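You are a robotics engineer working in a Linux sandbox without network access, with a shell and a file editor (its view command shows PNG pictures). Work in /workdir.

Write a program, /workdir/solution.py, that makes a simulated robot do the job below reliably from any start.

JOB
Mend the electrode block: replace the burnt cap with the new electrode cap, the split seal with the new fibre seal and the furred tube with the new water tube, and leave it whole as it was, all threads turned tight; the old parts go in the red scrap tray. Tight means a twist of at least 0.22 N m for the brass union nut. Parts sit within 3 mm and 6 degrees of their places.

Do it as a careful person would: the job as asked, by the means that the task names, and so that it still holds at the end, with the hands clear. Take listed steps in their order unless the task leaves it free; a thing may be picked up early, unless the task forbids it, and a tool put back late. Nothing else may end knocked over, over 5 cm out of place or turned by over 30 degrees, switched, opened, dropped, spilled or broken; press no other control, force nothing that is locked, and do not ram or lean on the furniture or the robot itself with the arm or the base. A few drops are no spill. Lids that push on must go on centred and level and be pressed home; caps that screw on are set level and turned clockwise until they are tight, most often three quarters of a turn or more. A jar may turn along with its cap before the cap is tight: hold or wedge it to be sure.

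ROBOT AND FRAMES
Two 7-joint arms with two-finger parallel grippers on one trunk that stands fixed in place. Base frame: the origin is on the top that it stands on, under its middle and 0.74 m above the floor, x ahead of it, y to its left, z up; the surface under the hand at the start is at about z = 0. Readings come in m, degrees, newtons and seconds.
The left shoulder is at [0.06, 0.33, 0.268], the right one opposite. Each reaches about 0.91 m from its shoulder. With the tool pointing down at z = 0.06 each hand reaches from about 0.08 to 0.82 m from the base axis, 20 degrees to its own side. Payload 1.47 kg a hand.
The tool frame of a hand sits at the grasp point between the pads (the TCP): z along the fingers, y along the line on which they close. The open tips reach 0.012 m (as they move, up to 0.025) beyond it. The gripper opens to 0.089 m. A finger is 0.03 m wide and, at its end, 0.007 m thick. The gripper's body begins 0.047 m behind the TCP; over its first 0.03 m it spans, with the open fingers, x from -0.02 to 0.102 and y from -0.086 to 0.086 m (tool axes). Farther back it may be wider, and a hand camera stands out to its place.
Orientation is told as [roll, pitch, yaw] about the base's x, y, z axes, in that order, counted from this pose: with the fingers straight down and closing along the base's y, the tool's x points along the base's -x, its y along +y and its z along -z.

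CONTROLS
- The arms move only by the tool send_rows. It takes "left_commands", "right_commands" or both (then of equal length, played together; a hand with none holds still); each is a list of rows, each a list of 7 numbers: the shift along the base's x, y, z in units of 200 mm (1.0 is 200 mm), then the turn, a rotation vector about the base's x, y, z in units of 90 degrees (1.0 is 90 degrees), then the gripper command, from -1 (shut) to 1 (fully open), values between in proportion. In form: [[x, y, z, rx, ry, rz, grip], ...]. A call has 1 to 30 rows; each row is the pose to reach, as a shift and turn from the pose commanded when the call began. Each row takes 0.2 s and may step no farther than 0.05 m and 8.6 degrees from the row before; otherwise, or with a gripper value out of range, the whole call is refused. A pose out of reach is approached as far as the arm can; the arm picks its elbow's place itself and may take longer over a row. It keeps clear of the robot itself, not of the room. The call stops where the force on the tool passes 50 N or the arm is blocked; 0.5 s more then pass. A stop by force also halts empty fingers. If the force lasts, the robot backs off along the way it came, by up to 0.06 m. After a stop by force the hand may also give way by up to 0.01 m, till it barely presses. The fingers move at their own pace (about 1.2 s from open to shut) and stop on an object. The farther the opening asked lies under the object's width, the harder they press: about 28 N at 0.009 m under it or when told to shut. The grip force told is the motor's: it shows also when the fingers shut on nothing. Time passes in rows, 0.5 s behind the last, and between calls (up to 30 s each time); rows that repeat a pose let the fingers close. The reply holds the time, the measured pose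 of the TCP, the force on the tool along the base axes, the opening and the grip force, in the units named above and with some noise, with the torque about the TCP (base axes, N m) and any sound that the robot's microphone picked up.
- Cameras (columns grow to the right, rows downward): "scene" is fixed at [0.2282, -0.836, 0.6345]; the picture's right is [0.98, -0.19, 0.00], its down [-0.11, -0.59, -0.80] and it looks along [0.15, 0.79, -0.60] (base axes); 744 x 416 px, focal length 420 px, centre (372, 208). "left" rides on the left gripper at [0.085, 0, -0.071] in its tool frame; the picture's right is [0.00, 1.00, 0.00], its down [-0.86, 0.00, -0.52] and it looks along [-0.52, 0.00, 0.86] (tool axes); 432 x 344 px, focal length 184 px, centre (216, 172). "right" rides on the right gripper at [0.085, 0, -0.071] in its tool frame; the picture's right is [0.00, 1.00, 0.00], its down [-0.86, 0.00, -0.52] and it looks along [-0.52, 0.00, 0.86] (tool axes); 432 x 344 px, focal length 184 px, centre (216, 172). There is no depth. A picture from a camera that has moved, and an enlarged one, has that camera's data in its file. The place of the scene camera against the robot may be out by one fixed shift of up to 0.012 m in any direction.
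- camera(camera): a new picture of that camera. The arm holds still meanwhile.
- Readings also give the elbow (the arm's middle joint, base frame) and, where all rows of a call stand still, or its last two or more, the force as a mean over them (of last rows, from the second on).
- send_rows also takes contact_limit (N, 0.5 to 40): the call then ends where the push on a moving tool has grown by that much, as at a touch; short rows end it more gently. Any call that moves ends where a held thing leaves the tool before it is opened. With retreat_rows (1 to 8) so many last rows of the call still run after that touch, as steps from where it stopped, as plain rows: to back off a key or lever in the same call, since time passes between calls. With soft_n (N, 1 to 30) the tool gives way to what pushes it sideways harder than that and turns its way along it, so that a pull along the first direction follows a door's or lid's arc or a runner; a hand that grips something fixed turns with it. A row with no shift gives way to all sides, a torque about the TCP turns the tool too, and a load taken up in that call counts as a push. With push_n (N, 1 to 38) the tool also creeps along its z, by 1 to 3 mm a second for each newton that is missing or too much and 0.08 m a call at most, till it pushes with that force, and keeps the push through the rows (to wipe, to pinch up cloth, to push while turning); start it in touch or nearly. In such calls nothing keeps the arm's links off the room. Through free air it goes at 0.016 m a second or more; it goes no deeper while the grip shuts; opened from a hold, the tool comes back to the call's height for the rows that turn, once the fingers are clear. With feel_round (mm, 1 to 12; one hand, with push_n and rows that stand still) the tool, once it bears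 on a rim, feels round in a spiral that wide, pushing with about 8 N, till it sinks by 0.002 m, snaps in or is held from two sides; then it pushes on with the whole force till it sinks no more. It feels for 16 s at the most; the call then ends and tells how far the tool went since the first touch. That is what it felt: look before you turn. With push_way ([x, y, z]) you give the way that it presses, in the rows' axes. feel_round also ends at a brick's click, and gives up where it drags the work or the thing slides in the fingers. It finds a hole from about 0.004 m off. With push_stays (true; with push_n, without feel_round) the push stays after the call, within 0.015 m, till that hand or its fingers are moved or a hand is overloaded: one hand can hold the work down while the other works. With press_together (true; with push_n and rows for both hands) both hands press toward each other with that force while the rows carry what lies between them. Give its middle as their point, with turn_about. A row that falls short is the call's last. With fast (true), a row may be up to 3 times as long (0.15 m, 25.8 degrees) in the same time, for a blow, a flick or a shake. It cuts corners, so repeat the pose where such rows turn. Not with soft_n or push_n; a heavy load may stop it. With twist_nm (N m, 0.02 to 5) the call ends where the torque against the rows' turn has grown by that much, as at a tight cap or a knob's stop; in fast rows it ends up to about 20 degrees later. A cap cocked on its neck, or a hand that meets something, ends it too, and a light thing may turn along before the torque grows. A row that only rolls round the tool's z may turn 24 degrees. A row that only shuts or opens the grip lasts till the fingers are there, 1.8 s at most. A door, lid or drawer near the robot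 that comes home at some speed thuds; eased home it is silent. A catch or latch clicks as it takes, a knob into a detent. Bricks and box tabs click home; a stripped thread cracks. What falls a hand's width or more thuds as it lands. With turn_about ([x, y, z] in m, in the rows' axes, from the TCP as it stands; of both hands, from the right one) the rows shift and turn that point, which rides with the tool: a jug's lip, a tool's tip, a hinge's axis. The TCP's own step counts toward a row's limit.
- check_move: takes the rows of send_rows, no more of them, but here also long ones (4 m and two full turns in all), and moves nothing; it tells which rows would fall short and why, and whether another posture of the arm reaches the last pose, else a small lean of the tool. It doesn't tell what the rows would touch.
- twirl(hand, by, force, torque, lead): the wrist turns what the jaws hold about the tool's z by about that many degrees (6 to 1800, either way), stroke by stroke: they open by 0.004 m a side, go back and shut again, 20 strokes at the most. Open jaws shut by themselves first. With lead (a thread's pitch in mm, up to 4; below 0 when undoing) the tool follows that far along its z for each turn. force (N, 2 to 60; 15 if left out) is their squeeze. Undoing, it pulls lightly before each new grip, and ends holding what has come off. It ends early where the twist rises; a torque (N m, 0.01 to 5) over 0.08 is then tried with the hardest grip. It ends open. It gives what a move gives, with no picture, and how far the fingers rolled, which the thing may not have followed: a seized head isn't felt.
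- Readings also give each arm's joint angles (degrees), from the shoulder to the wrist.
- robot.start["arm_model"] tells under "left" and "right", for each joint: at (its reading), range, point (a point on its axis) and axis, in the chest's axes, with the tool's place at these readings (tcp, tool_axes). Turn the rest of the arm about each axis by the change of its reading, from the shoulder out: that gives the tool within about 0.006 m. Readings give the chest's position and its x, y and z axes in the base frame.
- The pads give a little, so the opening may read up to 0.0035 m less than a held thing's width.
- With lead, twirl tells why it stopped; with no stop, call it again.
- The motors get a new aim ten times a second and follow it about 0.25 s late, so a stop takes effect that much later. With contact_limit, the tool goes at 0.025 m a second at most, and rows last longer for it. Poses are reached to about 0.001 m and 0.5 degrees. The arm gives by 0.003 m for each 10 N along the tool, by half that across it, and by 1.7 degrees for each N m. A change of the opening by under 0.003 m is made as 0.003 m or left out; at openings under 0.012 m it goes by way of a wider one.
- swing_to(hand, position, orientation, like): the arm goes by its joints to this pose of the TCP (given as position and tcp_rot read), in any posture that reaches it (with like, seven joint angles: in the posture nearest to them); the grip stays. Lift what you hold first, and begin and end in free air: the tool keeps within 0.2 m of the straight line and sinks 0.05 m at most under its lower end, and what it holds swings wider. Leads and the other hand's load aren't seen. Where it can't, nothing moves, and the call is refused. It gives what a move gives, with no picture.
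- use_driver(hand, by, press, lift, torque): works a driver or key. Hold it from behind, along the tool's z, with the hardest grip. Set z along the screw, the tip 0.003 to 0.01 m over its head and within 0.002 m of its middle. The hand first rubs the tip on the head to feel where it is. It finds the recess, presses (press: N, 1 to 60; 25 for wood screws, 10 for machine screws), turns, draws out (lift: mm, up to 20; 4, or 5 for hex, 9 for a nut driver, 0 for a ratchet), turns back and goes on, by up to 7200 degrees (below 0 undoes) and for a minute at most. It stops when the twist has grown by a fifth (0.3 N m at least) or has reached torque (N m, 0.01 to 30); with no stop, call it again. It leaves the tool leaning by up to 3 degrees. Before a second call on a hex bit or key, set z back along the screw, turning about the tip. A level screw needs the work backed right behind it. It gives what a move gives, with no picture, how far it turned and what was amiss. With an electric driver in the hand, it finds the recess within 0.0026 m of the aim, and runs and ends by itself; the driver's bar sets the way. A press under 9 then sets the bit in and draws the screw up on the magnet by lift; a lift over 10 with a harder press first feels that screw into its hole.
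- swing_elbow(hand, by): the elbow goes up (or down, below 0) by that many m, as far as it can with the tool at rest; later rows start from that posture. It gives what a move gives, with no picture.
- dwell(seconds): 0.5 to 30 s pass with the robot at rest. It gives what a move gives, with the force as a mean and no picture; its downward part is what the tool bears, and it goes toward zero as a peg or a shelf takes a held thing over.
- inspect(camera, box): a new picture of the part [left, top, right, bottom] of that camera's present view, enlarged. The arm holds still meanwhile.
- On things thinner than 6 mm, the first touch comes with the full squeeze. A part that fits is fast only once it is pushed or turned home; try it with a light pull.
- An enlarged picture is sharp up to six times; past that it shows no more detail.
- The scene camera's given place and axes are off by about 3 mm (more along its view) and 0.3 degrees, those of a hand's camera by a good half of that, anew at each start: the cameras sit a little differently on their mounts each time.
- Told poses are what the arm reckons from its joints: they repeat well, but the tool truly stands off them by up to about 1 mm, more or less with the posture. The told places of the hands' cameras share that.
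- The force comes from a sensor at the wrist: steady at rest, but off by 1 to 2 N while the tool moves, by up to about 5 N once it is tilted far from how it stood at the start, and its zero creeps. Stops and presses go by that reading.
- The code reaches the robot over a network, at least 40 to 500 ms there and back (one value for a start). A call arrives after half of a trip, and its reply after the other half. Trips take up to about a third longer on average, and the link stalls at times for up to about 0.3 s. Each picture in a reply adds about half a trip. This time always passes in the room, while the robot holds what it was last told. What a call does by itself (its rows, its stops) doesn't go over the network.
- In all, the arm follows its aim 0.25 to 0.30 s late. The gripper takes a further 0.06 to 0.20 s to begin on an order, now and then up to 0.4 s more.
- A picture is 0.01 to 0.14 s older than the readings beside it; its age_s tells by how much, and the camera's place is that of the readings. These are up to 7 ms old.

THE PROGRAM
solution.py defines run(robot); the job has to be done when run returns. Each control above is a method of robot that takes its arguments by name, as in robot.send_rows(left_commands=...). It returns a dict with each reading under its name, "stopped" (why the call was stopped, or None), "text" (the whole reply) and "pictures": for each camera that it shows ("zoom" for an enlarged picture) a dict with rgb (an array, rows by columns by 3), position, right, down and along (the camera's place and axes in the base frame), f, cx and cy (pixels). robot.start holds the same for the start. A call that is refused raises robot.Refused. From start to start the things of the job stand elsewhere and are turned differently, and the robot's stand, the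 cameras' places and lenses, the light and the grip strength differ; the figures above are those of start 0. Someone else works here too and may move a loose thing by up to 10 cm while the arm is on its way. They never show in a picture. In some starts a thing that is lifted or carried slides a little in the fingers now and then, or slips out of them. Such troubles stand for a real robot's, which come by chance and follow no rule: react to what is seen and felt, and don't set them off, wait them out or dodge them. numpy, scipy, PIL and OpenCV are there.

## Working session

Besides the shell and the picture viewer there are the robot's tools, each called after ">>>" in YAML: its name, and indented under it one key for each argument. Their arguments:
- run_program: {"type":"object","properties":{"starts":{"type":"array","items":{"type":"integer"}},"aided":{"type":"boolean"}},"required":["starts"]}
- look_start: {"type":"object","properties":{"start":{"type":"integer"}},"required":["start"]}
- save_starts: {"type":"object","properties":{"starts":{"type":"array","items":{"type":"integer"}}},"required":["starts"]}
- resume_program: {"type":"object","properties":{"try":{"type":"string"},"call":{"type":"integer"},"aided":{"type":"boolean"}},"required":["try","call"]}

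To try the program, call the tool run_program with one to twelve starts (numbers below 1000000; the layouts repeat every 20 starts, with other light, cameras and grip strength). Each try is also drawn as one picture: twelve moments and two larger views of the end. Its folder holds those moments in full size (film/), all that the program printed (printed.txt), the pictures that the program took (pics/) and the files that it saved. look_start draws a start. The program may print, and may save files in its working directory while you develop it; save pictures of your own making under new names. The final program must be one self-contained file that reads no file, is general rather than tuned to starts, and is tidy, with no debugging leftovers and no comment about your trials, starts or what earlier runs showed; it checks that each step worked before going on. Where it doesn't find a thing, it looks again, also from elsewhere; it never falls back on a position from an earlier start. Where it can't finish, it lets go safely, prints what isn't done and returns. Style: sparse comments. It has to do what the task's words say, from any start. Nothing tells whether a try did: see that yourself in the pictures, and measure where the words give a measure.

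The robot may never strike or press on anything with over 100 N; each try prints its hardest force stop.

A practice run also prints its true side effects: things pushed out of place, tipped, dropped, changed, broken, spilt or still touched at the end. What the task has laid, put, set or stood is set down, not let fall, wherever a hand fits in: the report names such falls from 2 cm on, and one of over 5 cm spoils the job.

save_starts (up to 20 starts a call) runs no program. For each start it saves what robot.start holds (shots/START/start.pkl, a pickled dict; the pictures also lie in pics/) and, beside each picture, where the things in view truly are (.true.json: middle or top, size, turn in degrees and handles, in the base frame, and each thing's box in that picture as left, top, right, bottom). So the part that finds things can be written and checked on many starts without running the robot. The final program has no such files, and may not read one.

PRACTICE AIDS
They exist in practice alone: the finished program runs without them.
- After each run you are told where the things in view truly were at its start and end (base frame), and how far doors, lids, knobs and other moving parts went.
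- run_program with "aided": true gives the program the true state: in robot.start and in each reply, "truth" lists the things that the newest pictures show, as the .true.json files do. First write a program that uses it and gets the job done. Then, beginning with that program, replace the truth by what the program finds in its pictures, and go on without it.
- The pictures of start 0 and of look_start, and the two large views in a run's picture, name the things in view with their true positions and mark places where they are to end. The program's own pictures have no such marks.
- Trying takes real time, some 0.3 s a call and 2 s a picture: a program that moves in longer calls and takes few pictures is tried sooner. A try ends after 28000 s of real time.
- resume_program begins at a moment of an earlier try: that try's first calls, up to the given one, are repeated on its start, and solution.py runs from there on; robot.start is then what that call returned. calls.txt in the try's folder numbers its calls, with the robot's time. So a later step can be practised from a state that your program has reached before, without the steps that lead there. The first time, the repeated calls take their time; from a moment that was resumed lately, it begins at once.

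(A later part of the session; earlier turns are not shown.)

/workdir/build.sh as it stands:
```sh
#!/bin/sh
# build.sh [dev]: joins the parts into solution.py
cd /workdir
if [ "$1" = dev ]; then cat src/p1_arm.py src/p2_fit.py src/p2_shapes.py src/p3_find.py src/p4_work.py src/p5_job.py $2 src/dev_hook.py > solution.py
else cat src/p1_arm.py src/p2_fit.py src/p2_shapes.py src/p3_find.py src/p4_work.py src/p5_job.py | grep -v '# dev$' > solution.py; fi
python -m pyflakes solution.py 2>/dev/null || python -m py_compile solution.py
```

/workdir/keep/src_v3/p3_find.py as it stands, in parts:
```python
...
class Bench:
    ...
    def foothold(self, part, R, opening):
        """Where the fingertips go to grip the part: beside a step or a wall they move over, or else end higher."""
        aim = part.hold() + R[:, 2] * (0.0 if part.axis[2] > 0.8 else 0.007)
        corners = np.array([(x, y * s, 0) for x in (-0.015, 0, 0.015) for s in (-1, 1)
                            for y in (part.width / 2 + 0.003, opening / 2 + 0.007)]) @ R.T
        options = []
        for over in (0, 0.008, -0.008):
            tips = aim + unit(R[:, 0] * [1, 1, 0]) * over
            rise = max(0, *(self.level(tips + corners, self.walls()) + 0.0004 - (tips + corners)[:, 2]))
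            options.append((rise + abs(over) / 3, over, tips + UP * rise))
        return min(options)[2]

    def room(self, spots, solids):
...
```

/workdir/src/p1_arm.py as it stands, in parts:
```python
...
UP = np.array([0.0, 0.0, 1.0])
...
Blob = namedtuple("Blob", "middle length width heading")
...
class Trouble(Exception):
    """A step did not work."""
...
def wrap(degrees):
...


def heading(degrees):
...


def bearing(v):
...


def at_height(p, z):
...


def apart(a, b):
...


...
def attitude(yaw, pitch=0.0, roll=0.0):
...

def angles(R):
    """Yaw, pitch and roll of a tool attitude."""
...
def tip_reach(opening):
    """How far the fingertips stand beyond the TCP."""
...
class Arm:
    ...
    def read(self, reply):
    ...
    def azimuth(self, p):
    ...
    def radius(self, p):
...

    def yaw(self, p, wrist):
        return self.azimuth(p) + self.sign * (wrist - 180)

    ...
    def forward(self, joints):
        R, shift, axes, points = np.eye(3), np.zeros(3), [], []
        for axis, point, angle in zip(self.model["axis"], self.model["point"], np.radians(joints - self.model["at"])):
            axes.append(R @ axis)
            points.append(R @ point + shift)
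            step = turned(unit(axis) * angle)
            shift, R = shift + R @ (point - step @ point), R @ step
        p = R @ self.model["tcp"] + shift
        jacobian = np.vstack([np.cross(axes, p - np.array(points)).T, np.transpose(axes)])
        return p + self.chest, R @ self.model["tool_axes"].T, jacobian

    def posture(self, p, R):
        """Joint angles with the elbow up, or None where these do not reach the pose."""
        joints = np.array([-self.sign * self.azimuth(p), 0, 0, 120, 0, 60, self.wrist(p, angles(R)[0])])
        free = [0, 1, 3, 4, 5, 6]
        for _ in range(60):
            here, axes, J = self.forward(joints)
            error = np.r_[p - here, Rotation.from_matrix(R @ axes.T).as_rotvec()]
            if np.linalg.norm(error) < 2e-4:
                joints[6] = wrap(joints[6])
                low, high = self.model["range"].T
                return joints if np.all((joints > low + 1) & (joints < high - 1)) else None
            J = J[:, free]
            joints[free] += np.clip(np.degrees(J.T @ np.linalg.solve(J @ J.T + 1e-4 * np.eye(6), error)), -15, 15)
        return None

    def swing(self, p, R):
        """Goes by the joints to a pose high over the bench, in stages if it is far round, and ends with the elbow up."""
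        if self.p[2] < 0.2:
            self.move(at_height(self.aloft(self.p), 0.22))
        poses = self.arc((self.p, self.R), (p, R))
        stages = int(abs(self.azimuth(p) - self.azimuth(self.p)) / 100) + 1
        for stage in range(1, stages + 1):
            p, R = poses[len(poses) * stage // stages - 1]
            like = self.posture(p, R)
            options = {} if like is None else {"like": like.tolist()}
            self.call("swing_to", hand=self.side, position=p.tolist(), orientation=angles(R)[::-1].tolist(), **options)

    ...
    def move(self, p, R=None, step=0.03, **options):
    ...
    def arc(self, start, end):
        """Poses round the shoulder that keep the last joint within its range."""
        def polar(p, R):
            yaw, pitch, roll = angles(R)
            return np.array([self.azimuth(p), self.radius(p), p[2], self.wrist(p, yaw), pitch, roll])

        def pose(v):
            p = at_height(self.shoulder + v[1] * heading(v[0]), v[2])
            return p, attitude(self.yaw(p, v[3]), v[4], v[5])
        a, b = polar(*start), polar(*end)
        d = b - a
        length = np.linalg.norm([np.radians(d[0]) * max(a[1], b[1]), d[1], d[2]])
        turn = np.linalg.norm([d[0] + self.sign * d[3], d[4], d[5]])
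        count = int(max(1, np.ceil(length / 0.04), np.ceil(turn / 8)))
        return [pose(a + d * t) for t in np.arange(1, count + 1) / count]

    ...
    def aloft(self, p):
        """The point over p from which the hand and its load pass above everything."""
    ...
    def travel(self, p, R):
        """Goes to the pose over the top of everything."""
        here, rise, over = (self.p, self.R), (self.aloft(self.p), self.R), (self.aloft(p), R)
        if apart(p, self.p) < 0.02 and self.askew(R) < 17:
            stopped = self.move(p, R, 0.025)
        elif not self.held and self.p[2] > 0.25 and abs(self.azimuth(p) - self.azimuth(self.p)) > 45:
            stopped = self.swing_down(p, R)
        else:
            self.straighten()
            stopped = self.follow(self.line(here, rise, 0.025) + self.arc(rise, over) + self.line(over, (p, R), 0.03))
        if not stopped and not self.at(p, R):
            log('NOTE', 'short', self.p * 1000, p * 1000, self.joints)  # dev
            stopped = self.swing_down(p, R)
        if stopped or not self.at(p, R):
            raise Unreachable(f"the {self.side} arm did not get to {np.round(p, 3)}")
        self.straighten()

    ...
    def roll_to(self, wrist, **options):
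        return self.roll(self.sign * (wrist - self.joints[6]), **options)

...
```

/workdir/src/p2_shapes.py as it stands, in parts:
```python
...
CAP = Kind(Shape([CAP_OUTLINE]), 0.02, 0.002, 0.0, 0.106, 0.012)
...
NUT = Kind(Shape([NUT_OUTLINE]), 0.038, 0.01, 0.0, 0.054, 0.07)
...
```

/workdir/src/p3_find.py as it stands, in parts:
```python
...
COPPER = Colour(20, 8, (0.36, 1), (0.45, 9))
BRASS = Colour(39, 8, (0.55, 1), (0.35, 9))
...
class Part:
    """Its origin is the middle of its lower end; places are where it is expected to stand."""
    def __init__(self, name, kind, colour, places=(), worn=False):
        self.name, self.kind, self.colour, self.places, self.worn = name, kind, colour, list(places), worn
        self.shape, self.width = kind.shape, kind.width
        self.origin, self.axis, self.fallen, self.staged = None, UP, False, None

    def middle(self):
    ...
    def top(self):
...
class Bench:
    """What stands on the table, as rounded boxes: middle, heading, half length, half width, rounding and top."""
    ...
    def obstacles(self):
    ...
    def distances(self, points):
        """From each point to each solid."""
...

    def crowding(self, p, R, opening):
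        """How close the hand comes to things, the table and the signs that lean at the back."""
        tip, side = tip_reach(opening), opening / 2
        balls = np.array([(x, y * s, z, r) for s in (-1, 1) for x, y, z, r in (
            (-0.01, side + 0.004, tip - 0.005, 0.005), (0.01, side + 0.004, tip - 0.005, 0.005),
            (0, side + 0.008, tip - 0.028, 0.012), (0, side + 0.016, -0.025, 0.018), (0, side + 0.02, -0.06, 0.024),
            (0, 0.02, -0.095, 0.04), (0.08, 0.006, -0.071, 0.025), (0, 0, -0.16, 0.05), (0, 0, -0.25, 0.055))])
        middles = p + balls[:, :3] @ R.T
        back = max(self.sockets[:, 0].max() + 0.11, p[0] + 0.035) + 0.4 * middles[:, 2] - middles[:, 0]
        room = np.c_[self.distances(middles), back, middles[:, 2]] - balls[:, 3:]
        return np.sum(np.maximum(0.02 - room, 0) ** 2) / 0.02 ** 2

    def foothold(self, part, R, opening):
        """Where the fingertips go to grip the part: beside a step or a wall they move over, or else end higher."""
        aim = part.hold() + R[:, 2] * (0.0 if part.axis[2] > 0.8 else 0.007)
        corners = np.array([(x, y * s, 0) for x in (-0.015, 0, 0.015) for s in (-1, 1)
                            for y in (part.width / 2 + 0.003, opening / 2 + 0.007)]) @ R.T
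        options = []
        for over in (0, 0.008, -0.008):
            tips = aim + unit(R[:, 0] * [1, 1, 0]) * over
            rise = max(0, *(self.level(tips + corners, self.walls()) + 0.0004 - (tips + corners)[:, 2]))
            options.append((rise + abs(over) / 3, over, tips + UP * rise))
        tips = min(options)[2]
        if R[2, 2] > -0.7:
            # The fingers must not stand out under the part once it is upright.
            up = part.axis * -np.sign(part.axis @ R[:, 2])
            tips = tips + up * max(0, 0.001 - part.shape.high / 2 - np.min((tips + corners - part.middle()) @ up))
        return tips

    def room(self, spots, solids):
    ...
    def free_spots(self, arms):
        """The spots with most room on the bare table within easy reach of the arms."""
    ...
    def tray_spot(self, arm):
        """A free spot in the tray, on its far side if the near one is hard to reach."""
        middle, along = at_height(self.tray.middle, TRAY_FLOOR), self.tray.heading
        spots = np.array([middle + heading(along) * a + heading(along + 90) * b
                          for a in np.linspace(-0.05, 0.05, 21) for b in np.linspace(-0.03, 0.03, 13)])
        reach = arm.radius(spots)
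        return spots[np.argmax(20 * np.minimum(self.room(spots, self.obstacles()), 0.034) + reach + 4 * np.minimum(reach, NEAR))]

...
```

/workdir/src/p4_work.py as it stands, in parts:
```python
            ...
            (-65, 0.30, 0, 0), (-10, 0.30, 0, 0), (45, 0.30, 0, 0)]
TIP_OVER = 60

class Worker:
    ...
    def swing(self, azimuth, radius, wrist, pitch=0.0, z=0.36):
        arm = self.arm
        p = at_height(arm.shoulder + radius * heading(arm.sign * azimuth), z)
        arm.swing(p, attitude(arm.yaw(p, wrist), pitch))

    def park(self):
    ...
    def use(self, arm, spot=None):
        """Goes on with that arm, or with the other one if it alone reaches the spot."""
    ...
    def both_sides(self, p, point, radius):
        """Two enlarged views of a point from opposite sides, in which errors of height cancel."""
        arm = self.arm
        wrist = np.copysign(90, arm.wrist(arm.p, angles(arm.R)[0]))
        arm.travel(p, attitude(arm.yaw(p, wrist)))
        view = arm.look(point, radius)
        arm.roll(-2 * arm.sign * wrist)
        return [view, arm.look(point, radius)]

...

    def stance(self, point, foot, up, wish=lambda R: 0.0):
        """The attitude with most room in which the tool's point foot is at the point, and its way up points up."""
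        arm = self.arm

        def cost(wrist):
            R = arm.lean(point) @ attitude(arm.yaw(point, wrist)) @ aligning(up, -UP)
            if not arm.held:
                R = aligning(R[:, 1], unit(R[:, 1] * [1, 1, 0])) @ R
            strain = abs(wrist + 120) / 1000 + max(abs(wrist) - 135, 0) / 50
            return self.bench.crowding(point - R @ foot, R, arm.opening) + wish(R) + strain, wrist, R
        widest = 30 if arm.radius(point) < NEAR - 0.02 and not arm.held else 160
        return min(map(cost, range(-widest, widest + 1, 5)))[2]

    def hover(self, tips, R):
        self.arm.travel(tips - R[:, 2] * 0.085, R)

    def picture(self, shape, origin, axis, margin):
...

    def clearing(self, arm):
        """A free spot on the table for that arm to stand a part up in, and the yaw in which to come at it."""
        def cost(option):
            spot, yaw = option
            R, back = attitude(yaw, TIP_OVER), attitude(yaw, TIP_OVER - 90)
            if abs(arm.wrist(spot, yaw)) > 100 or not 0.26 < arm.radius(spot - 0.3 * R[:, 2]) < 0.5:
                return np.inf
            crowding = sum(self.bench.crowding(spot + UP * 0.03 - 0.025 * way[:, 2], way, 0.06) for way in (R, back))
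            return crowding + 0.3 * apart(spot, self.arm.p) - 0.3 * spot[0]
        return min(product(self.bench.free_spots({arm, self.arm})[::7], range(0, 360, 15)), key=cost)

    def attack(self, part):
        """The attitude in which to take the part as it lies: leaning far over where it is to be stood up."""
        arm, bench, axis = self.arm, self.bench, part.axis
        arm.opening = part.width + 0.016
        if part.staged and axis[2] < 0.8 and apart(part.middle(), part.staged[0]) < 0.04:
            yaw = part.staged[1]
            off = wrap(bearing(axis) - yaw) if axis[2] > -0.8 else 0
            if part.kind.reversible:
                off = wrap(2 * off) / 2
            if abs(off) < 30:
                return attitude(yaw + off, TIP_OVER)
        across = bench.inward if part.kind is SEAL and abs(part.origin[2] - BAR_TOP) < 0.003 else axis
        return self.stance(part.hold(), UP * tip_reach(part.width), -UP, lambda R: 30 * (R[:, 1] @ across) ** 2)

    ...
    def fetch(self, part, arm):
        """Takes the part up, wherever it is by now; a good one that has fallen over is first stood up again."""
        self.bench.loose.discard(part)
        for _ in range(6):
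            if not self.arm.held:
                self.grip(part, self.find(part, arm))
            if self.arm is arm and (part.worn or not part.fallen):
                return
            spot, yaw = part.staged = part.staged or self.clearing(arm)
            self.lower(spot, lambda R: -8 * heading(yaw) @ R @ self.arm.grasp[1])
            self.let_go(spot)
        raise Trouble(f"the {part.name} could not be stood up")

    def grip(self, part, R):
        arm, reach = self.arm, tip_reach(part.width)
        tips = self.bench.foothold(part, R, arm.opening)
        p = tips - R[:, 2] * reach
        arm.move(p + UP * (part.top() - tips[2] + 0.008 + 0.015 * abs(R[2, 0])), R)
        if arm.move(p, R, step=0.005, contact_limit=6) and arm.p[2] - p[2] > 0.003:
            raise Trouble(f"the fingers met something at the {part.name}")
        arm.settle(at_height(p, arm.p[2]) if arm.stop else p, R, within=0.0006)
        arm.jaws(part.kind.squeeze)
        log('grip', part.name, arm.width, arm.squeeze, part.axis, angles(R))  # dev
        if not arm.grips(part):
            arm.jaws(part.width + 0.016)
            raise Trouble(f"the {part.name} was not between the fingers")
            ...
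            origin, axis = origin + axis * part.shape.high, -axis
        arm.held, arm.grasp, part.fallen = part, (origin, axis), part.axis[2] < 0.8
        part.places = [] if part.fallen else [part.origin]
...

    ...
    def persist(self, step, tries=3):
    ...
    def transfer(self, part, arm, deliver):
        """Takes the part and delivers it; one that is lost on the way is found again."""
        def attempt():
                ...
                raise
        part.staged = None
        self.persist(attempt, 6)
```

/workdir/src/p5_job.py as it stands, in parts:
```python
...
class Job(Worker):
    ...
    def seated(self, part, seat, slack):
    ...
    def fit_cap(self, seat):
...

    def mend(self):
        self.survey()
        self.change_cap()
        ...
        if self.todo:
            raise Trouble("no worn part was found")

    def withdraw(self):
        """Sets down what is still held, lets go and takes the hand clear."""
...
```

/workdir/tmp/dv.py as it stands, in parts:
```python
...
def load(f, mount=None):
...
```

```bash
cd /workdir && cp -r src keep/src_v4 && python - <<'E'
import re
def sub(f, a, b, n=1):
    s=open(f).read(); assert s.count(a)>=1, (f,a); assert n!=1 or s.count(a)==1, (f,a,s.count(a)); open(f,'w').write(s.replace(a,b))
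A,F,W,J='src/p1_arm.py','src/p3_find.py','src/p4_work.py','src/p5_job.py'
sub(A,'''    def yaw(self, p, wrist):
''','''    def wound(self):
        """The present wrist angle, which can pass 180 degrees when the elbow gives way."""
        return self.joints[6] + wrap(self.wrist(self.p, angles(self.R)[0]) - self.joints[6])

    def yaw(self, p, wrist):
''')
sub(A,'''        return p + self.chest, R @ self.model["tool_axes"].T, jacobian
''','''        return p + self.chest, R @ self.model["tool_axes"].T, jacobian, points + self.chest
''')
sub(A,"here, axes, J = self.forward(joints)","here, axes, J, _ = self.forward(joints)")
sub(A,'''    def swing(self, p, R):
''','''    def limbs(self, p, R):
        """Balls round the wrist and the forearm, or None where the pose strains the arm."""
        joints = self.posture(p, R)
        if joints is None or abs(joints[4]) > 100 or joints[5] < 25 or abs(joints[6]) > 160:
            return None
        elbow, wrist = self.forward(joints)[3][3:5]
        if apart(wrist, self.shoulder * [[1, 1, 1], [1, -1, 1]]).min() < 0.18:
            return None
        return [np.r_[wrist + (elbow - wrist) * t, 0.065] for t in (0, 0.2, 0.4)]

    def swing(self, p, R):
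''')
sub(A,'''        d = b - a
''','''        a[3] = self.wound() + wrap(a[3] - self.wound())
        d = b - a
''')
sub(A,'''        elif not self.held and self.p[2] > 0.25 and abs(self.azimuth(p) - self.azimuth(self.p)) > 45:
''','''        elif self.joints[5] < 0 or not self.held and self.p[2] > 0.25 and abs(self.azimuth(p) - self.azimuth(self.p)) > 45:
''')
sub(A,"(wrist - self.joints[6]), **options)","(wrist - self.wound()), **options)")
sub(W,"wrist = np.copysign(90, arm.wrist(arm.p, angles(arm.R)[0]))","wrist = np.copysign(90, arm.wound())")

sub(F,'''    def crowding(self, p, R, opening):
        """How close the hand comes to things, the table and the signs that lean at the back."""''','''    def crowding(self, p, R, opening, limbs):
        """How close the hand and the limbs come to things, the table and the signs that lean at the back."""''')
sub(F,'''        middles = p + balls[:, :3] @ R.T
        back = max(self.sockets[:, 0].max() + 0.11, p[0] + 0.035) + 0.4 * middles[:, 2] - middles[:, 0]
        room = np.c_[self.distances(middles), back, middles[:, 2]] - balls[:, 3:]
''','''        middles, sizes = np.hsplit(np.vstack([np.c_[p + balls[:, :3] @ R.T, balls[:, 3]], *limbs]), [3])
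        back = max(self.sockets[:, 0].max() + 0.11, p[0] + 0.035) + 0.4 * middles[:, 2] - middles[:, 0]
        room = np.c_[self.distances(middles), back, middles[:, 2] + 0.017] - sizes
''')
sub(F,'''        tips = min(options)[2]
        if R[2, 2] > -0.7:
            # The fingers must not stand out under the part once it is upright.
            up = part.axis * -np.sign(part.axis @ R[:, 2])
            tips = tips + up * max(0, 0.001 - part.shape.high / 2 - np.min((tips + corners - part.middle()) @ up))
        return tips
''','''        return min(options)[2]
''')
sub(F,"self.obstacles()), 0.034)","self.obstacles()), 0.042)")
sub(F,"self.origin, self.axis, self.fallen, self.staged = None, UP, False, None","self.origin, self.axis, self.fallen, self.cramped = None, UP, False, False")

sub(W,"TIP_OVER = 60","TIP_OVER = 65")
sub(W,'''    def stance(self, point, foot, up, wish''','''    def crowding(self, arm, p, R, opening):
        """How tight a pose is; with a leaning tool the wrist, the forearm and any strain count too."""
        limbs = arm.limbs(p, R) if R[2, 2] > -0.94 else []
        return self.bench.crowding(p, R, opening, limbs or []) + 5 * (limbs is None)

    def stance(self, point, foot, up, wish''')
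sub(W,'''        arm = self.arm

        def cost(wrist):''','''        arm = self.arm
        opening = arm.held.width + 0.012 if arm.held else arm.opening

        def cost(wrist):''')
sub(W,"return self.bench.crowding(point - R @ foot, R, arm.opening) + wish(R)","return self.crowding(arm, point - R @ foot, R, opening) + wish(R)")
s=open(W).read()
a=s.index("    def clearing(self, arm):"); b=s.index("        across = bench.inward if")
s=s[:a]+'''    def sidelong(self, arm, point, yaw):
        """Whether the arm has room to come at the point with its tool leaning far over."""
        R = attitude(yaw, TIP_OVER)
        p = at_height(point, max(point[2], 0.015))
        return all(self.crowding(arm, p - back * R[:, 2], R, 0.054) < 0.3 for back in (0.02, 0.085))

    def clearing(self, arm):
        """A free spot, other than the present one, at which that arm can stand a part up, and the yaw for it."""
        def rank(option):
            spot, yaw = option
            return abs(abs(arm.wrist(spot, yaw)) - 100) / 200 + abs(arm.radius(spot) - 0.42) + (apart(spot, self.arm.p) < 0.05)
        for spot, yaw in sorted(product(self.bench.free_spots({arm, self.arm})[::5], range(0, 360, 15)), key=rank):
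            if all(self.sidelong(arm, spot, yaw + off) for off in (0, -12, 12)):
                return spot, yaw
        raise Trouble("there is no room to stand a part up")

    def attack(self, part):
        """The attitude in which to take the part as it lies: leaning far over where it can be stood up from there."""
        arm, bench, axis = self.arm, self.bench, part.axis
        arm.opening = part.width + 0.016
        if axis[2] < 0.8 and not part.worn and not part.cramped:
            yaws = bearing(axis) + np.arange(0, 360, 15 if axis[2] < -0.8 else 180 if part.kind.reversible else 360)
            for yaw in sorted(yaws, key=lambda yaw: abs(abs(arm.wrist(part.origin, yaw)) - 100)):
                if self.sidelong(arm, part.middle(), yaw):
                    return attitude(yaw, TIP_OVER)
'''+s[b:]
open(W,'w').write(s)
sub(W,"spot, yaw = part.staged = part.staged or self.clearing(arm)","spot, yaw = self.clearing(arm)")
sub(W,"        part.staged = None\n","")
sub(W,'''        arm.move(p + UP * (part.top() - tips[2] + 0.008 + 0.015 * abs(R[2, 0])), R)
        if arm.move(p, R, step=0.005, contact_limit=6) and arm.p[2] - p[2] > 0.003:
''','''        part.cramped = R[2, 2] > -0.7
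        blocked = arm.move(p + UP * (part.top() - tips[2] + 0.008 + 0.015 * abs(R[2, 0])), R)
        if blocked or arm.move(p, R, step=0.005, contact_limit=6) and arm.p[2] - p[2] > 0.003:
''')
sub(W,"arm.held, arm.grasp, part.fallen = part, (origin, axis), part.axis[2] < 0.8","arm.held, arm.grasp, part.fallen, part.cramped = part, (origin, axis), part.axis[2] < 0.8, False")

sub(J,'''    def mend(self):
''','''    def check_caps(self):
        """Puts back a cap that has come off on the way."""
        for socket in self.bench.sockets:
            cap, seat = Part("cap", CAP, COPPER), socket + UP * CAP.seat
            arm = self.use(self.arm, socket)
            if not self.persist(lambda: self.seated(cap, seat, 0.005)):
                cap.origin = seat
                self.transfer(cap, arm, lambda: self.fit_cap(seat))

    def mend(self):
''')
sub(J,'''            raise Trouble("no worn part was found")
''','''            raise Trouble("no worn part was found")
        self.check_caps()
''')
E
./build.sh dev && cat tmp/dv.py | head -40
```

```text
import pickle, glob, types, sys
exec(open('/workdir/src/p1_arm.py').read()); exec(open('/workdir/src/p2_fit.py').read()); exec(open('/workdir/src/p2_shapes.py').read()); exec(open('/workdir/src/p3_find.py').read())
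np.set_printoptions(precision=2, suppress=True, linewidth=160)
def load(f, mount=None):
    p = pickle.load(open(glob.glob(f)[0], 'rb'))
    v = View(p, types.SimpleNamespace(p=p['p'], R=p['R'], width=p['width'], mount=p.get('mount', np.zeros(6)) if mount is None else mount), p.get('white', None if p['P'] is None else np.float32([140,133,124]))); v.d = p
    return v
def draw(v, shape, o, a, k=2, pad=0.004):
    P, N = shape.contour(o, a, v.eye); P = P[v.shows(P)]
    u = v.project(P)
    im = cv2.resize(v.rgb[..., ::-1], None, fx=k, fy=k, interpolation=cv2.INTER_CUBIC)
    im = np.clip(255 * (im / 255.) ** 0.7, 0, 255).astype(np.uint8)
    for x, y in (u + 0.5) * k - 0.5: cv2.circle(im, (int(round(x)), int(round(y))), 1 if k > 2 else 0, (0, 255, 0), -1)
    lo = np.maximum((u.min(0) - 12) * k, 0).astype(int); hi = ((u.max(0) + 12) * k).astype(int)
    return im[lo[1]:hi[1], lo[0]:hi[0]]
def sheet(ims, out='/workdir/tmp/a.png', W=1500):
    rows = [[]]
    for i in ims:
        if sum(j.shape[1] for j in rows[-1]) + i.shape[1] > W and rows[-1]: rows.append([])
        rows[-1].append(i)
    R = []
    for r in rows:
        H = max(i.shape[0] for i in r); r = np.hstack([np.pad(i, ((0, H - i.shape[0]), (0, 0), (0, 0))) for i in r])
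        R.append(np.pad(r, ((0, 0), (0, max(0, W - r.shape[1])), (0, 0)))[:, :W])
    cv2.imwrite(out, np.vstack(R))
```

```bash
cd /workdir && python - <<'E'
import json,glob
for n in (0,5):
    seen={}
    for f in glob.glob(f'shots/{n}/pics/*.true.json'):
        d=json.load(open(f))
        for t in (d if isinstance(d,list) else d.get('things', d)):
            seen[t['name'] if isinstance(t,dict) else t]=t
    for k,v in seen.items(): print(n,k,{a:b for a,b in v.items() if a not in('box','name')})
E
```

```text
0 electrode shank {'centre': [0.35, -0.205, 0.081], 'size': [0.028, 0.028, 0.067], 'yaw': -90.0, 'tilt': 0, 'foot_top_z': [0.048, 0.115]}
0 fibre seal {'centre': [0.266, 0.318, 0.028], 'size': [0.03, 0.03, 0.004], 'yaw': -116.0, 'tilt': 0, 'foot_top_z': [0.026, 0.03]}
0 water tube {'centre': [0.35, 0.211, 0.032], 'size': [0.008, 0.008, 0.052], 'yaw': -116.0, 'tilt': 0, 'foot_top_z': [0.006, 0.058]}
0 brass union nut {'centre': [0.35, -0.205, 0.065], 'size': [0.038, 0.038, 0.022], 'yaw': -90.0, 'tilt': 0, 'foot_top_z': [0.054, 0.076]}
0 electrode cap {'centre': [0.35, -0.205, 0.117], 'size': [0.02, 0.02, 0.022], 'yaw': -90.0, 'tilt': 0, 'foot_top_z': [0.106, 0.128]}
0 burnt cap {'centre': [0.35, 0.005, 0.117], 'size': [0.02, 0.02, 0.022], 'yaw': -90.0, 'tilt': 0, 'foot_top_z': [0.106, 0.128]}
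0 scrap tray {'top': [0.257, -0.368, 0.004], 'size': [0.162, 0.122], 'yaw': -117.0}
5 electrode shank {'centre': [0.4, -0.105, 0.081], 'size': [0.028, 0.028, 0.067], 'yaw': -90.0, 'tilt': 0, 'foot_top_z': [0.048, 0.115]}
5 fibre seal {'centre': [0.221, 0.365, 0.028], 'size': [0.03, 0.03, 0.004], 'yaw': -85.0, 'tilt': 0, 'foot_top_z': [0.026, 0.03]}
5 water tube {'centre': [0.348, 0.316, 0.032], 'size': [0.008, 0.008, 0.052], 'yaw': -85.0, 'tilt': 0, 'foot_top_z': [0.006, 0.058]}
5 brass union nut {'centre': [0.4, -0.105, 0.065], 'size': [0.038, 0.038, 0.022], 'yaw': -90.0, 'tilt': 0, 'foot_top_z': [0.054, 0.076]}
5 electrode cap {'centre': [0.4, -0.105, 0.117], 'size': [0.02, 0.02, 0.022], 'yaw': -90.0, 'tilt': 0, 'foot_top_z': [0.106, 0.128]}
5 burnt cap {'centre': [0.4, 0.105, 0.117], 'size': [0.02, 0.02, 0.022], 'yaw': -90.0, 'tilt': 0, 'foot_top_z': [0.106, 0.128]}
5 scrap tray {'top': [0.288, -0.273, 0.004], 'size': [0.162, 0.122], 'yaw': -108.0}
```

```bash
cd /workdir && cat > tmp/t20.py <<'E'
import json,glob,pickle,time,types
for f in ('p1_arm','p2_fit','p2_shapes','p3_find','p4_work','p5_job'): exec(open(f'/workdir/src/{f}.py').read())
def log(*a): pass
np.set_printoptions(precision=3, suppress=True, linewidth=200)
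def bench_of(n):
    seen={}
    for f in glob.glob(f'/workdir/shots/{n}/pics/*.true.json'):
        d=json.load(open(f))
        for t in (d if isinstance(d,list) else d.get('things', d)): seen[t['name']]=t
    c=np.array(seen['burnt cap']['centre'])*[1,1,0]
    sockets=c-np.outer(np.arange(4),[0,.07,0])
    t=seen['water tube']; X,Y=heading(t['yaw']),heading(t['yaw']+90)
    o=np.array(t['centre'])*[1,1,0]-.03*X-.03*Y+UP*.018
    holes=np.array([o+x*X+.09*Y for x in (-.09,-.03,.03,.09)])
    tr=seen['scrap tray']
    return Bench(sockets,holes,holes-.06*Y,Blob(np.array(tr['top']),.162,.122,tr['yaw']))
def job_of(n):
    st=pickle.load(open(f'/workdir/shots/{n}/start.pkl','rb'))
    j=Job(types.SimpleNamespace(start=st)); j.bench=bench_of(n); return j
if __name__=='__main__':
  for n in range(20):
    try: j=job_of(n)
    except KeyError as e: print(n,'missing',e); continue
    out=[]
    for cur in (j.left,j.right):
        j.arm=cur; j.bench.loose=set()
        nut=Part('nut',NUT,BRASS); j.left.p=j.bench.sockets[1]
        nut.origin=min(j.bench.free_spots([j.left]),key=lambda s:apart(s,j.left.p)); j.bench.loose.add(nut)
        for k in range(2):
            t=time.time()
            try:
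                spot,yaw=j.clearing(j.left); out.append(f'{cur.side[0]} {spot[:2]} yaw {yaw} w {j.left.wrist(spot,yaw):.0f} {time.time()-t:.1f}s'); cur.p=spot
            except Trouble as e: out.append(f'{cur.side[0]} NONE {time.time()-t:.1f}s')
    print(n,' | '.join(out))
E
python tmp/t20.py
```

```text
0 l NONE 1.6s | l NONE 1.6s | r NONE 0.8s | r NONE 0.8s
1 l NONE 2.8s | l NONE 2.7s | r NONE 2.5s | r NONE 2.6s
2 l NONE 3.4s | l NONE 3.3s | r NONE 2.3s | r NONE 2.2s
3 l NONE 2.6s | l NONE 2.6s | r NONE 2.0s | r NONE 2.2s
4 l NONE 1.4s | l NONE 1.4s | r NONE 0.6s | r NONE 0.6s
5 l NONE 2.7s | l NONE 2.8s | r NONE 2.0s | r NONE 2.0s
6 l NONE 1.1s | l NONE 1.1s | r NONE 1.1s | r NONE 1.1s
7 l NONE 3.2s | l NONE 3.2s | r NONE 1.8s | r NONE 1.8s
8 l NONE 2.2s | l NONE 2.2s | r NONE 1.8s | r NONE 1.7s
9 l NONE 3.4s | l NONE 3.4s | r NONE 2.2s | r NONE 2.2s
10 l NONE 2.3s | l NONE 2.3s | r NONE 1.9s | r NONE 1.9s
11 l NONE 1.4s | l NONE 1.4s | r NONE 0.5s | r NONE 0.5s
12 l NONE 1.1s | l NONE 1.1s | r NONE 0.5s | r NONE 0.5s
13 l NONE 3.1s | l NONE 3.3s | r NONE 1.9s | r NONE 1.9s
14 l NONE 2.8s | l NONE 3.2s | r NONE 2.7s | r NONE 2.8s
15 l NONE 3.7s | l NONE 3.7s | r NONE 0.5s | r NONE 0.4s
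16 l NONE 4.6s | l NONE 4.8s | r NONE 1.6s | r NONE 1.5s
17 l NONE 4.5s | l NONE 4.2s | r NONE 4.2s | r NONE 4.2s
18 l NONE 3.2s | l NONE 2.6s | r NONE 0.9s | r NONE 1.0s
19 l NONE 5.1s | l NONE 5.0s | r NONE 3.0s | r NONE 3.1s
```

```bash
cd /workdir && cat > tmp/t21.py <<'E'
exec(open('/workdir/tmp/t20.py').read().split("if __name__")[0])
j=job_of(5); arm=j.left
opening=.054
for lean in (60,65):
  R=attitude(0,lean); p=np.array([.25,.05,.015])-.02*R[:,2]
  tip, side = tip_reach(opening), opening / 2
  balls = np.array([(x, y, z, r) for x, y, z, r in (
            (-0.01, side + 0.004, tip - 0.005, 0.005), (0.01, side + 0.004, tip - 0.005, 0.005),
            (0, side + 0.008, tip - 0.028, 0.012), (0, side + 0.016, -0.025, 0.018), (0, side + 0.02, -0.06, 0.024),
            (0, 0.02, -0.095, 0.04), (0.08, 0.006, -0.071, 0.025), (0, 0, -0.16, 0.05), (0, 0, -0.25, 0.055))])
  print((p+balls[:,:3]@R.T)[:,2]-balls[:,3])
for r in (.28,.35,.42,.5,.6):
  for w in (-150,-120,-90,-60,-30,0,60,90,120):
    spot=at_height(arm.shoulder+r*heading(-50),.015); R=attitude(arm.yaw(spot,w),65); p=spot-.02*R[:,2]
    J=arm.posture(p,R)
    print(r,w,J if J is None else (J.round(), arm.forward(J)[3][4]), arm.limbs(p,R) is not None)
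E
python tmp/t21.py
```

```text
[0.003 0.02  0.016 0.02  0.031 0.033 0.105 0.055 0.095]
[0.002 0.02  0.014 0.016 0.025 0.024 0.101 0.041 0.074]
0.28 -150 (array([  36.,   41.,    0.,  109.,   14.,   94., -172.]), array([0.441, 0.053, 0.196])) False
0.28 -120 (array([  23.,   35.,    0.,  122.,   30.,   85., -168.]), array([0.445, 0.168, 0.195])) False
0.28 -90 (array([  12.,   26.,    0.,  139.,   47.,   74., -168.]), array([0.391, 0.262, 0.195])) False
0.28 -60 None False
0.28 -30 (array([  2.,  11.,   0., 174., 105.,  66., 174.]), array([0.212, 0.323, 0.196])) False
0.28 0 None False
0.28 60 None False
0.28 90 (array([ 88.,  26.,   0., 139., -47.,  74., 168.]), array([ 0.069, -0.008,  0.195])) False
0.28 120 (array([ 77.,  35.,   0., 122., -30.,  85., 168.]), array([ 0.153, -0.077,  0.195])) False
0.35 -150 (array([  37.,   51.,    0.,   90.,   16.,  103., -169.]), array([0.488, 0.004, 0.195])) False
0.35 -120 (array([  26.,   42.,    0.,  107.,   32.,   90., -163.]), array([0.489, 0.121, 0.193])) False
0.35 -90 (array([  17.,   32.,    0.,  128.,   52.,   77., -163.]), array([0.432, 0.215, 0.194])) False
0.35 -60 (array([  13.,   22.,    0.,  148.,   79.,   67., -170.]), array([0.344, 0.264, 0.196])) False
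0.35 -30 None False
0.35 0 None False
0.35 60 (array([ 87.,  22.,   0., 148., -79.,  67., 170.]), array([0.076, 0.039, 0.196])) False
0.35 90 (array([ 83.,  32.,   0., 128., -51.,  77., 163.]), array([ 0.109, -0.057,  0.194])) False
0.35 120 (array([ 74.,  42.,   0., 107., -32.,  90., 163.]), array([ 0.192, -0.129,  0.193])) False
0.42 -150 (array([  38.,   65.,    0.,   63.,   18.,  115., -164.]), array([ 0.535, -0.045,  0.194])) False
0.42 -120 (array([  28.,   52.,    0.,   89.,   34.,   97., -157.]), array([0.534, 0.074, 0.191])) True
0.42 -90 (array([  21.,   39.,    0.,  115.,   54.,   79., -157.]), array([0.474, 0.168, 0.191])) True
0.42 -60 (array([  20.,   27.,    0.,  138.,   83.,   66., -164.]), array([0.382, 0.214, 0.194])) False
0.42 -30 None False
0.42 0 None False
0.42 60 (array([ 80.,  27.,   0., 138., -83.,  66., 164.]), array([ 0.119, -0.008,  0.194])) False
0.42 90 (array([ 79.,  39.,   0., 115., -54.,  79., 157.]), array([ 0.148, -0.105,  0.191])) True
0.42 120 (array([ 72.,  52.,   0.,  89., -34.,  97., 157.]), array([ 0.23 , -0.181,  0.191])) True
0.5 -150 None False
0.5 -120 (array([  30.,   67.,    0.,   61.,   38.,  107., -148.]), array([0.586, 0.024, 0.186])) True
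0.5 -90 (array([  25.,   48.,    0.,   98.,   56.,   82., -149.]), array([0.521, 0.115, 0.187])) True
0.5 -60 (array([  25.,   34.,    0.,  125.,   85.,   65., -156.]), array([0.426, 0.157, 0.191])) True
0.5 -30 (array([  33.,   25.,    0.,  142.,  128.,   56., -169.]), array([0.33 , 0.151, 0.195])) False
0.5 0 (array([ 50.,  52.,   0., 147.,   0., -84.,  -0.]), array([0.206, 0.157, 0.059])) False
0.5 60 (array([ 75.,  34.,   0., 125., -85.,  65., 156.]), array([ 0.167, -0.06 ,  0.191])) True
0.5 90 (array([ 75.,  48.,   0.,  98., -56.,  82., 149.]), array([ 0.192, -0.161,  0.187])) True
0.5 120 (array([ 70.,  67.,   0.,  61., -38., 107., 148.]), array([ 0.27 , -0.241,  0.186])) True
0.6 -150 None False
0.6 -120 None False
0.6 -90 (array([  28.,   63.,    0.,   69.,   57.,   88., -137.]), array([0.58 , 0.05 , 0.178])) True
0.6 -60 (array([  30.,   45.,    0.,  105.,   85.,   64., -146.]), array([0.479, 0.087, 0.185])) True
0.6 -30 (array([  38.,   35.,    0.,  123.,  128.,   49., -160.]), array([0.384, 0.074, 0.193])) False
0.6 0 (array([ 50.,  53.,   0., 130.,   0., -68.,  -0.]), array([0.27 , 0.08 , 0.059])) False
0.6 60 (array([ 70.,  45.,   0., 105., -85.,  64., 146.]), array([ 0.227, -0.125,  0.185])) True
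0.6 90 (array([ 72.,  63.,   0.,  69., -57.,  88., 137.]), array([ 0.245, -0.23 ,  0.178])) True
0.6 120 None False
```

```bash
cd /workdir && cat > tmp/t21.py <<'E'
exec(open('/workdir/tmp/t20.py').read().split("if __name__")[0])
j=job_of(5); arm=j.left
sp=j.bench.free_spots({arm}); print(len(sp), sp.min(0), sp.max(0), np.percentile(arm.radius(sp),[0,50,100]))
for spot in sp[::12]:
    row=[]
    for w in (-120,-90,-60,60,90,120):
        R=attitude(arm.yaw(spot,w),65); p=at_height(spot,.015)-.02*R[:,2]
        row.append(j.crowding(arm,p,R,.054))
    print(spot, round(arm.radius(spot),2), np.array(row))
E
python tmp/t21.py; grep -n "grip\b\|grip " runs/030_start28/log.txt | head -20
```

```text
284 [ 0.15 -0.12  0.  ] [0.378 0.54  0.   ] [0.241 0.342 0.502]
[ 0.234 -0.12   0.   ] 0.48 [36.999 61.566 30.736 37.746  5.006 11.794]
[ 0.234 -0.096  0.   ] 0.46 [53.841 57.669 37.037 14.201  8.464  7.606]
[ 0.258 -0.084  0.   ] 0.46 [76.178 77.561 50.758 12.422  4.54  10.934]
[ 0.258 -0.072  0.   ] 0.45 [77.874 77.751 39.393 16.328  5.534  8.884]
[ 0.258 -0.06   0.   ] 0.44 [77.712 77.446 29.922 21.076  6.605  6.673]
[ 0.258 -0.048  0.   ] 0.43 [77.767 75.3   22.951 26.504  7.667  5.347]
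[ 0.258 -0.036  0.   ] 0.42 [76.332 74.546 18.378 32.396  8.64   5.018]
[ 0.258 -0.024  0.   ] 0.41 [76.786 76.24  14.732 34.214  9.45   5.003]
[ 0.258 -0.012  0.   ] 0.39 [77.869 76.45  11.327 34.444 10.052  5.003]
[0.258 0.    0.   ] 0.38 [77.682 75.481  8.212 34.551 10.514  5.003]
[0.258 0.012 0.   ] 0.37 [82.769 75.758  6.412 34.511  5.003  5.003]
[0.258 0.024 0.   ] 0.36 [81.199 69.132  5.74  34.34   5.003  5.003]
[0.258 0.036 0.   ] 0.35 [82.026 58.874  5.564 34.087  5.003  5.003]
[0.258 0.048 0.   ] 0.34 [82.871 44.856  5.451 33.801  5.003  5.003]
[0.258 0.06  0.   ] 0.33 [82.826 30.637  5.323 28.876  5.007  5.003]
[0.258 0.072 0.   ] 0.33 [82.075 18.891  5.224 24.439  5.131  5.003]
[0.258 0.084 0.   ] 0.32 [77.068 12.355  5.223 20.582  5.35   5.003]
[0.258 0.096 0.   ] 0.31 [67.732  9.601  5.45  17.345  5.567  5.003]
[0.27  0.108 0.   ] 0.31 [55.39  10.524  6.357 14.927  5.003  5.003]
[0.21  0.132 0.   ] 0.25 [17.888  6.514  8.497  5.003 36.226  5.003]
[0.282 0.144 0.   ] 0.29 [21.309  8.425  8.614  8.23   5.003  5.177]
[0.21  0.528 0.   ] 0.25 [5.003 5.003 5.003 9.385 7.81  5.613]
[0.354 0.528 0.   ] 0.35 [ 5.003  5.003  5.003  7.687  7.969 48.444]
[0.294 0.54  0.   ] 0.31 [ 5.003  5.003  5.003  6.802  6.853 13.968]
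5:[56s c28 p8] grip burnt cap 0.02 27.6 [0. 0. 1.] [-5.07  0.    0.  ]
22:[119s c67 p19] grip new cap 0.02 28.3 [0. 0. 1.] [174.78 -20.86   0.  ]
41:[221s c112 p26] grip shank 0.0196 27.9 [0. 0. 1.] [39.16  0.    0.  ]
47:[257s c136 p29] grip split seal 0.0288 13.5 [0. 0. 1.] [-44.25   0.     0.  ]
61:[298s c157 p34] grip seal 0.0295 16.0 [0. 0. 1.] [-177.92    0.      0.  ]
71:[323s c175 p38] grip seal 0.0295 15.7 [0. 0. 1.] [44.16  0.    0.  ]
78:[342s c188 p41] grip shank 0.0196 27.9 [0. 0. 1.] [60.13  0.    0.  ]
83:[363s c200 p43] grip nut 0.0373 27.3 [0. 0. 1.] [13.49  0.    0.  ]
103:[516s c274 p49] grip shank 0.0196 27.9 [0. 0. 1.] [37.11  0.    0.  ]
110:[547s c293 p52] grip furred tube 0.0076 27.7 [0. 0. 1.] [-29.52   0.     0.  ]
115:[583s c313 p55] grip tube 0.0076 27.5 [0. 0. 1.] [68.12  0.    0.  ]
125:[631s c334 p59] grip shank 0.0196 27.9 [0. 0. 1.] [60.13  0.    0.  ]
141:[658s c350 p64] grip shank 0.0193 28.4 [-0.71  0.7  -0.09] [-45.48   0.     0.  ]
154:[692s c366 p67] grip shank 0.0193 28.2 [ 0.48  0.87 -0.1 ] [61.47 60.    0.  ]
158:[713s c375 p68] grip shank 0.02 28.2 [0. 0. 1.] [-13.93   0.     0.  ]
163:[737s c390 p70] grip nut 0.0373 27.5 [0. 0. 1.] [9.43 0.   0.  ]
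```

```bash
cd /workdir && python - <<'E'
def sub(f, a, b, n=1):
    s=open(f).read(); assert s.count(a)==1, (f,a,s.count(a)); open(f,'w').write(s.replace(a,b))
A,F,W,J='src/p1_arm.py','src/p3_find.py','src/p4_work.py','src/p5_job.py'
sub(A,"abs(joints[4]) > 100 or joints[5] < 25 or abs(joints[6]) > 160","abs(joints[4]) > 110 or joints[5] < 25 or abs(joints[6]) > 170")
sub(W,'''        self.arm.travel(tips - R[:, 2] * 0.085, R)
''','''        arm, p = self.arm, tips - R[:, 2] * 0.085
        if R[2, 2] > -0.7 > arm.R[2, 2]:
            arm.travel(arm.aloft(p), attitude(angles(R)[0]))
        arm.travel(p, R)
''')
E
python tmp/t20.py
```

```text
0 l [0.306 0.528] yaw 120 w -99 0.0s | l [0.318 0.468] yaw 105 w -103 0.1s | r NONE 1.0s | r NONE 1.0s
1 l [ 0.15  -0.072] yaw 330 w -133 0.5s | l [ 0.15  -0.072] yaw 330 w -133 3.1s | r [ 0.15  -0.072] yaw 330 w -133 0.5s | r [ 0.15  -0.072] yaw 330 w -133 2.8s
2 l [0.33 0.54] yaw 120 w -98 0.2s | l [0.294 0.504] yaw 120 w -97 0.4s | r NONE 2.9s | r NONE 2.7s
3 l [0.282 0.54 ] yaw 120 w -103 0.3s | l [0.222 0.54 ] yaw 135 w -97 0.4s | r NONE 2.4s | r NONE 2.4s
4 l [0.306 0.54 ] yaw 120 w -100 0.0s | l [0.27  0.504] yaw 120 w -100 0.1s | r NONE 0.6s | r NONE 0.7s
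5 l [0.366 0.54 ] yaw 120 w -94 0.1s | l [0.306 0.54 ] yaw 120 w -101 0.2s | r NONE 2.4s | r NONE 2.4s
6 l NONE 1.3s | l NONE 1.3s | r NONE 1.2s | r NONE 1.2s
7 l [0.366 0.468] yaw 105 w -99 0.1s | l [0.33 0.54] yaw 120 w -98 0.1s | r [0.174 0.012] yaw 30 w -80 0.4s | r [0.174 0.012] yaw 30 w -80 1.5s
8 l [0.234 0.516] yaw 120 w -107 0.4s | l [0.234 0.516] yaw 120 w -107 2.5s | r NONE 2.0s | r NONE 2.0s
9 l [0.378 0.54 ] yaw 120 w -93 0.1s | l [0.318 0.54 ] yaw 120 w -99 0.1s | r NONE 2.7s | r NONE 2.7s
10 l [0.222 0.516] yaw 120 w -109 0.7s | l [0.222 0.516] yaw 120 w -109 2.7s | r NONE 2.3s | r NONE 2.2s
11 l [0.306 0.54 ] yaw 120 w -100 0.0s | l [0.27  0.504] yaw 120 w -100 0.1s | r NONE 0.5s | r NONE 0.5s
12 l [0.318 0.54 ] yaw 120 w -99 0.1s | l [0.27  0.504] yaw 120 w -100 0.1s | r NONE 0.6s | r NONE 0.6s
13 l [0.366 0.468] yaw 105 w -99 0.1s | l [0.33 0.54] yaw 120 w -98 0.1s | r [0.174 0.012] yaw 30 w -80 0.4s | r [0.174 0.012] yaw 30 w -80 1.6s
14 l [0.258 0.528] yaw 120 w -105 0.4s | l [0.258 0.528] yaw 120 w -105 2.5s | r NONE 2.3s | r NONE 2.3s
15 l [0.378 0.48 ] yaw 105 w -100 0.0s | l [0.354 0.54 ] yaw 120 w -96 0.0s | r NONE 0.4s | r NONE 0.4s
16 l [0.378 0.48 ] yaw 105 w -100 0.1s | l [0.354 0.54 ] yaw 120 w -96 0.1s | r [ 0.174 -0.072] yaw 30 w -76 0.2s | r [ 0.174 -0.072] yaw 30 w -76 1.0s
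17 l NONE 3.5s | l NONE 3.6s | r NONE 3.3s | r NONE 3.3s
18 l [0.378 0.48 ] yaw 105 w -100 0.0s | l [0.354 0.54 ] yaw 120 w -96 0.0s | r NONE 0.8s | r NONE 0.8s
19 l [0.378 0.516] yaw 105 w -105 0.1s | l [0.306 0.528] yaw 120 w -99 0.2s | r NONE 2.6s | r NONE 2.7s
```

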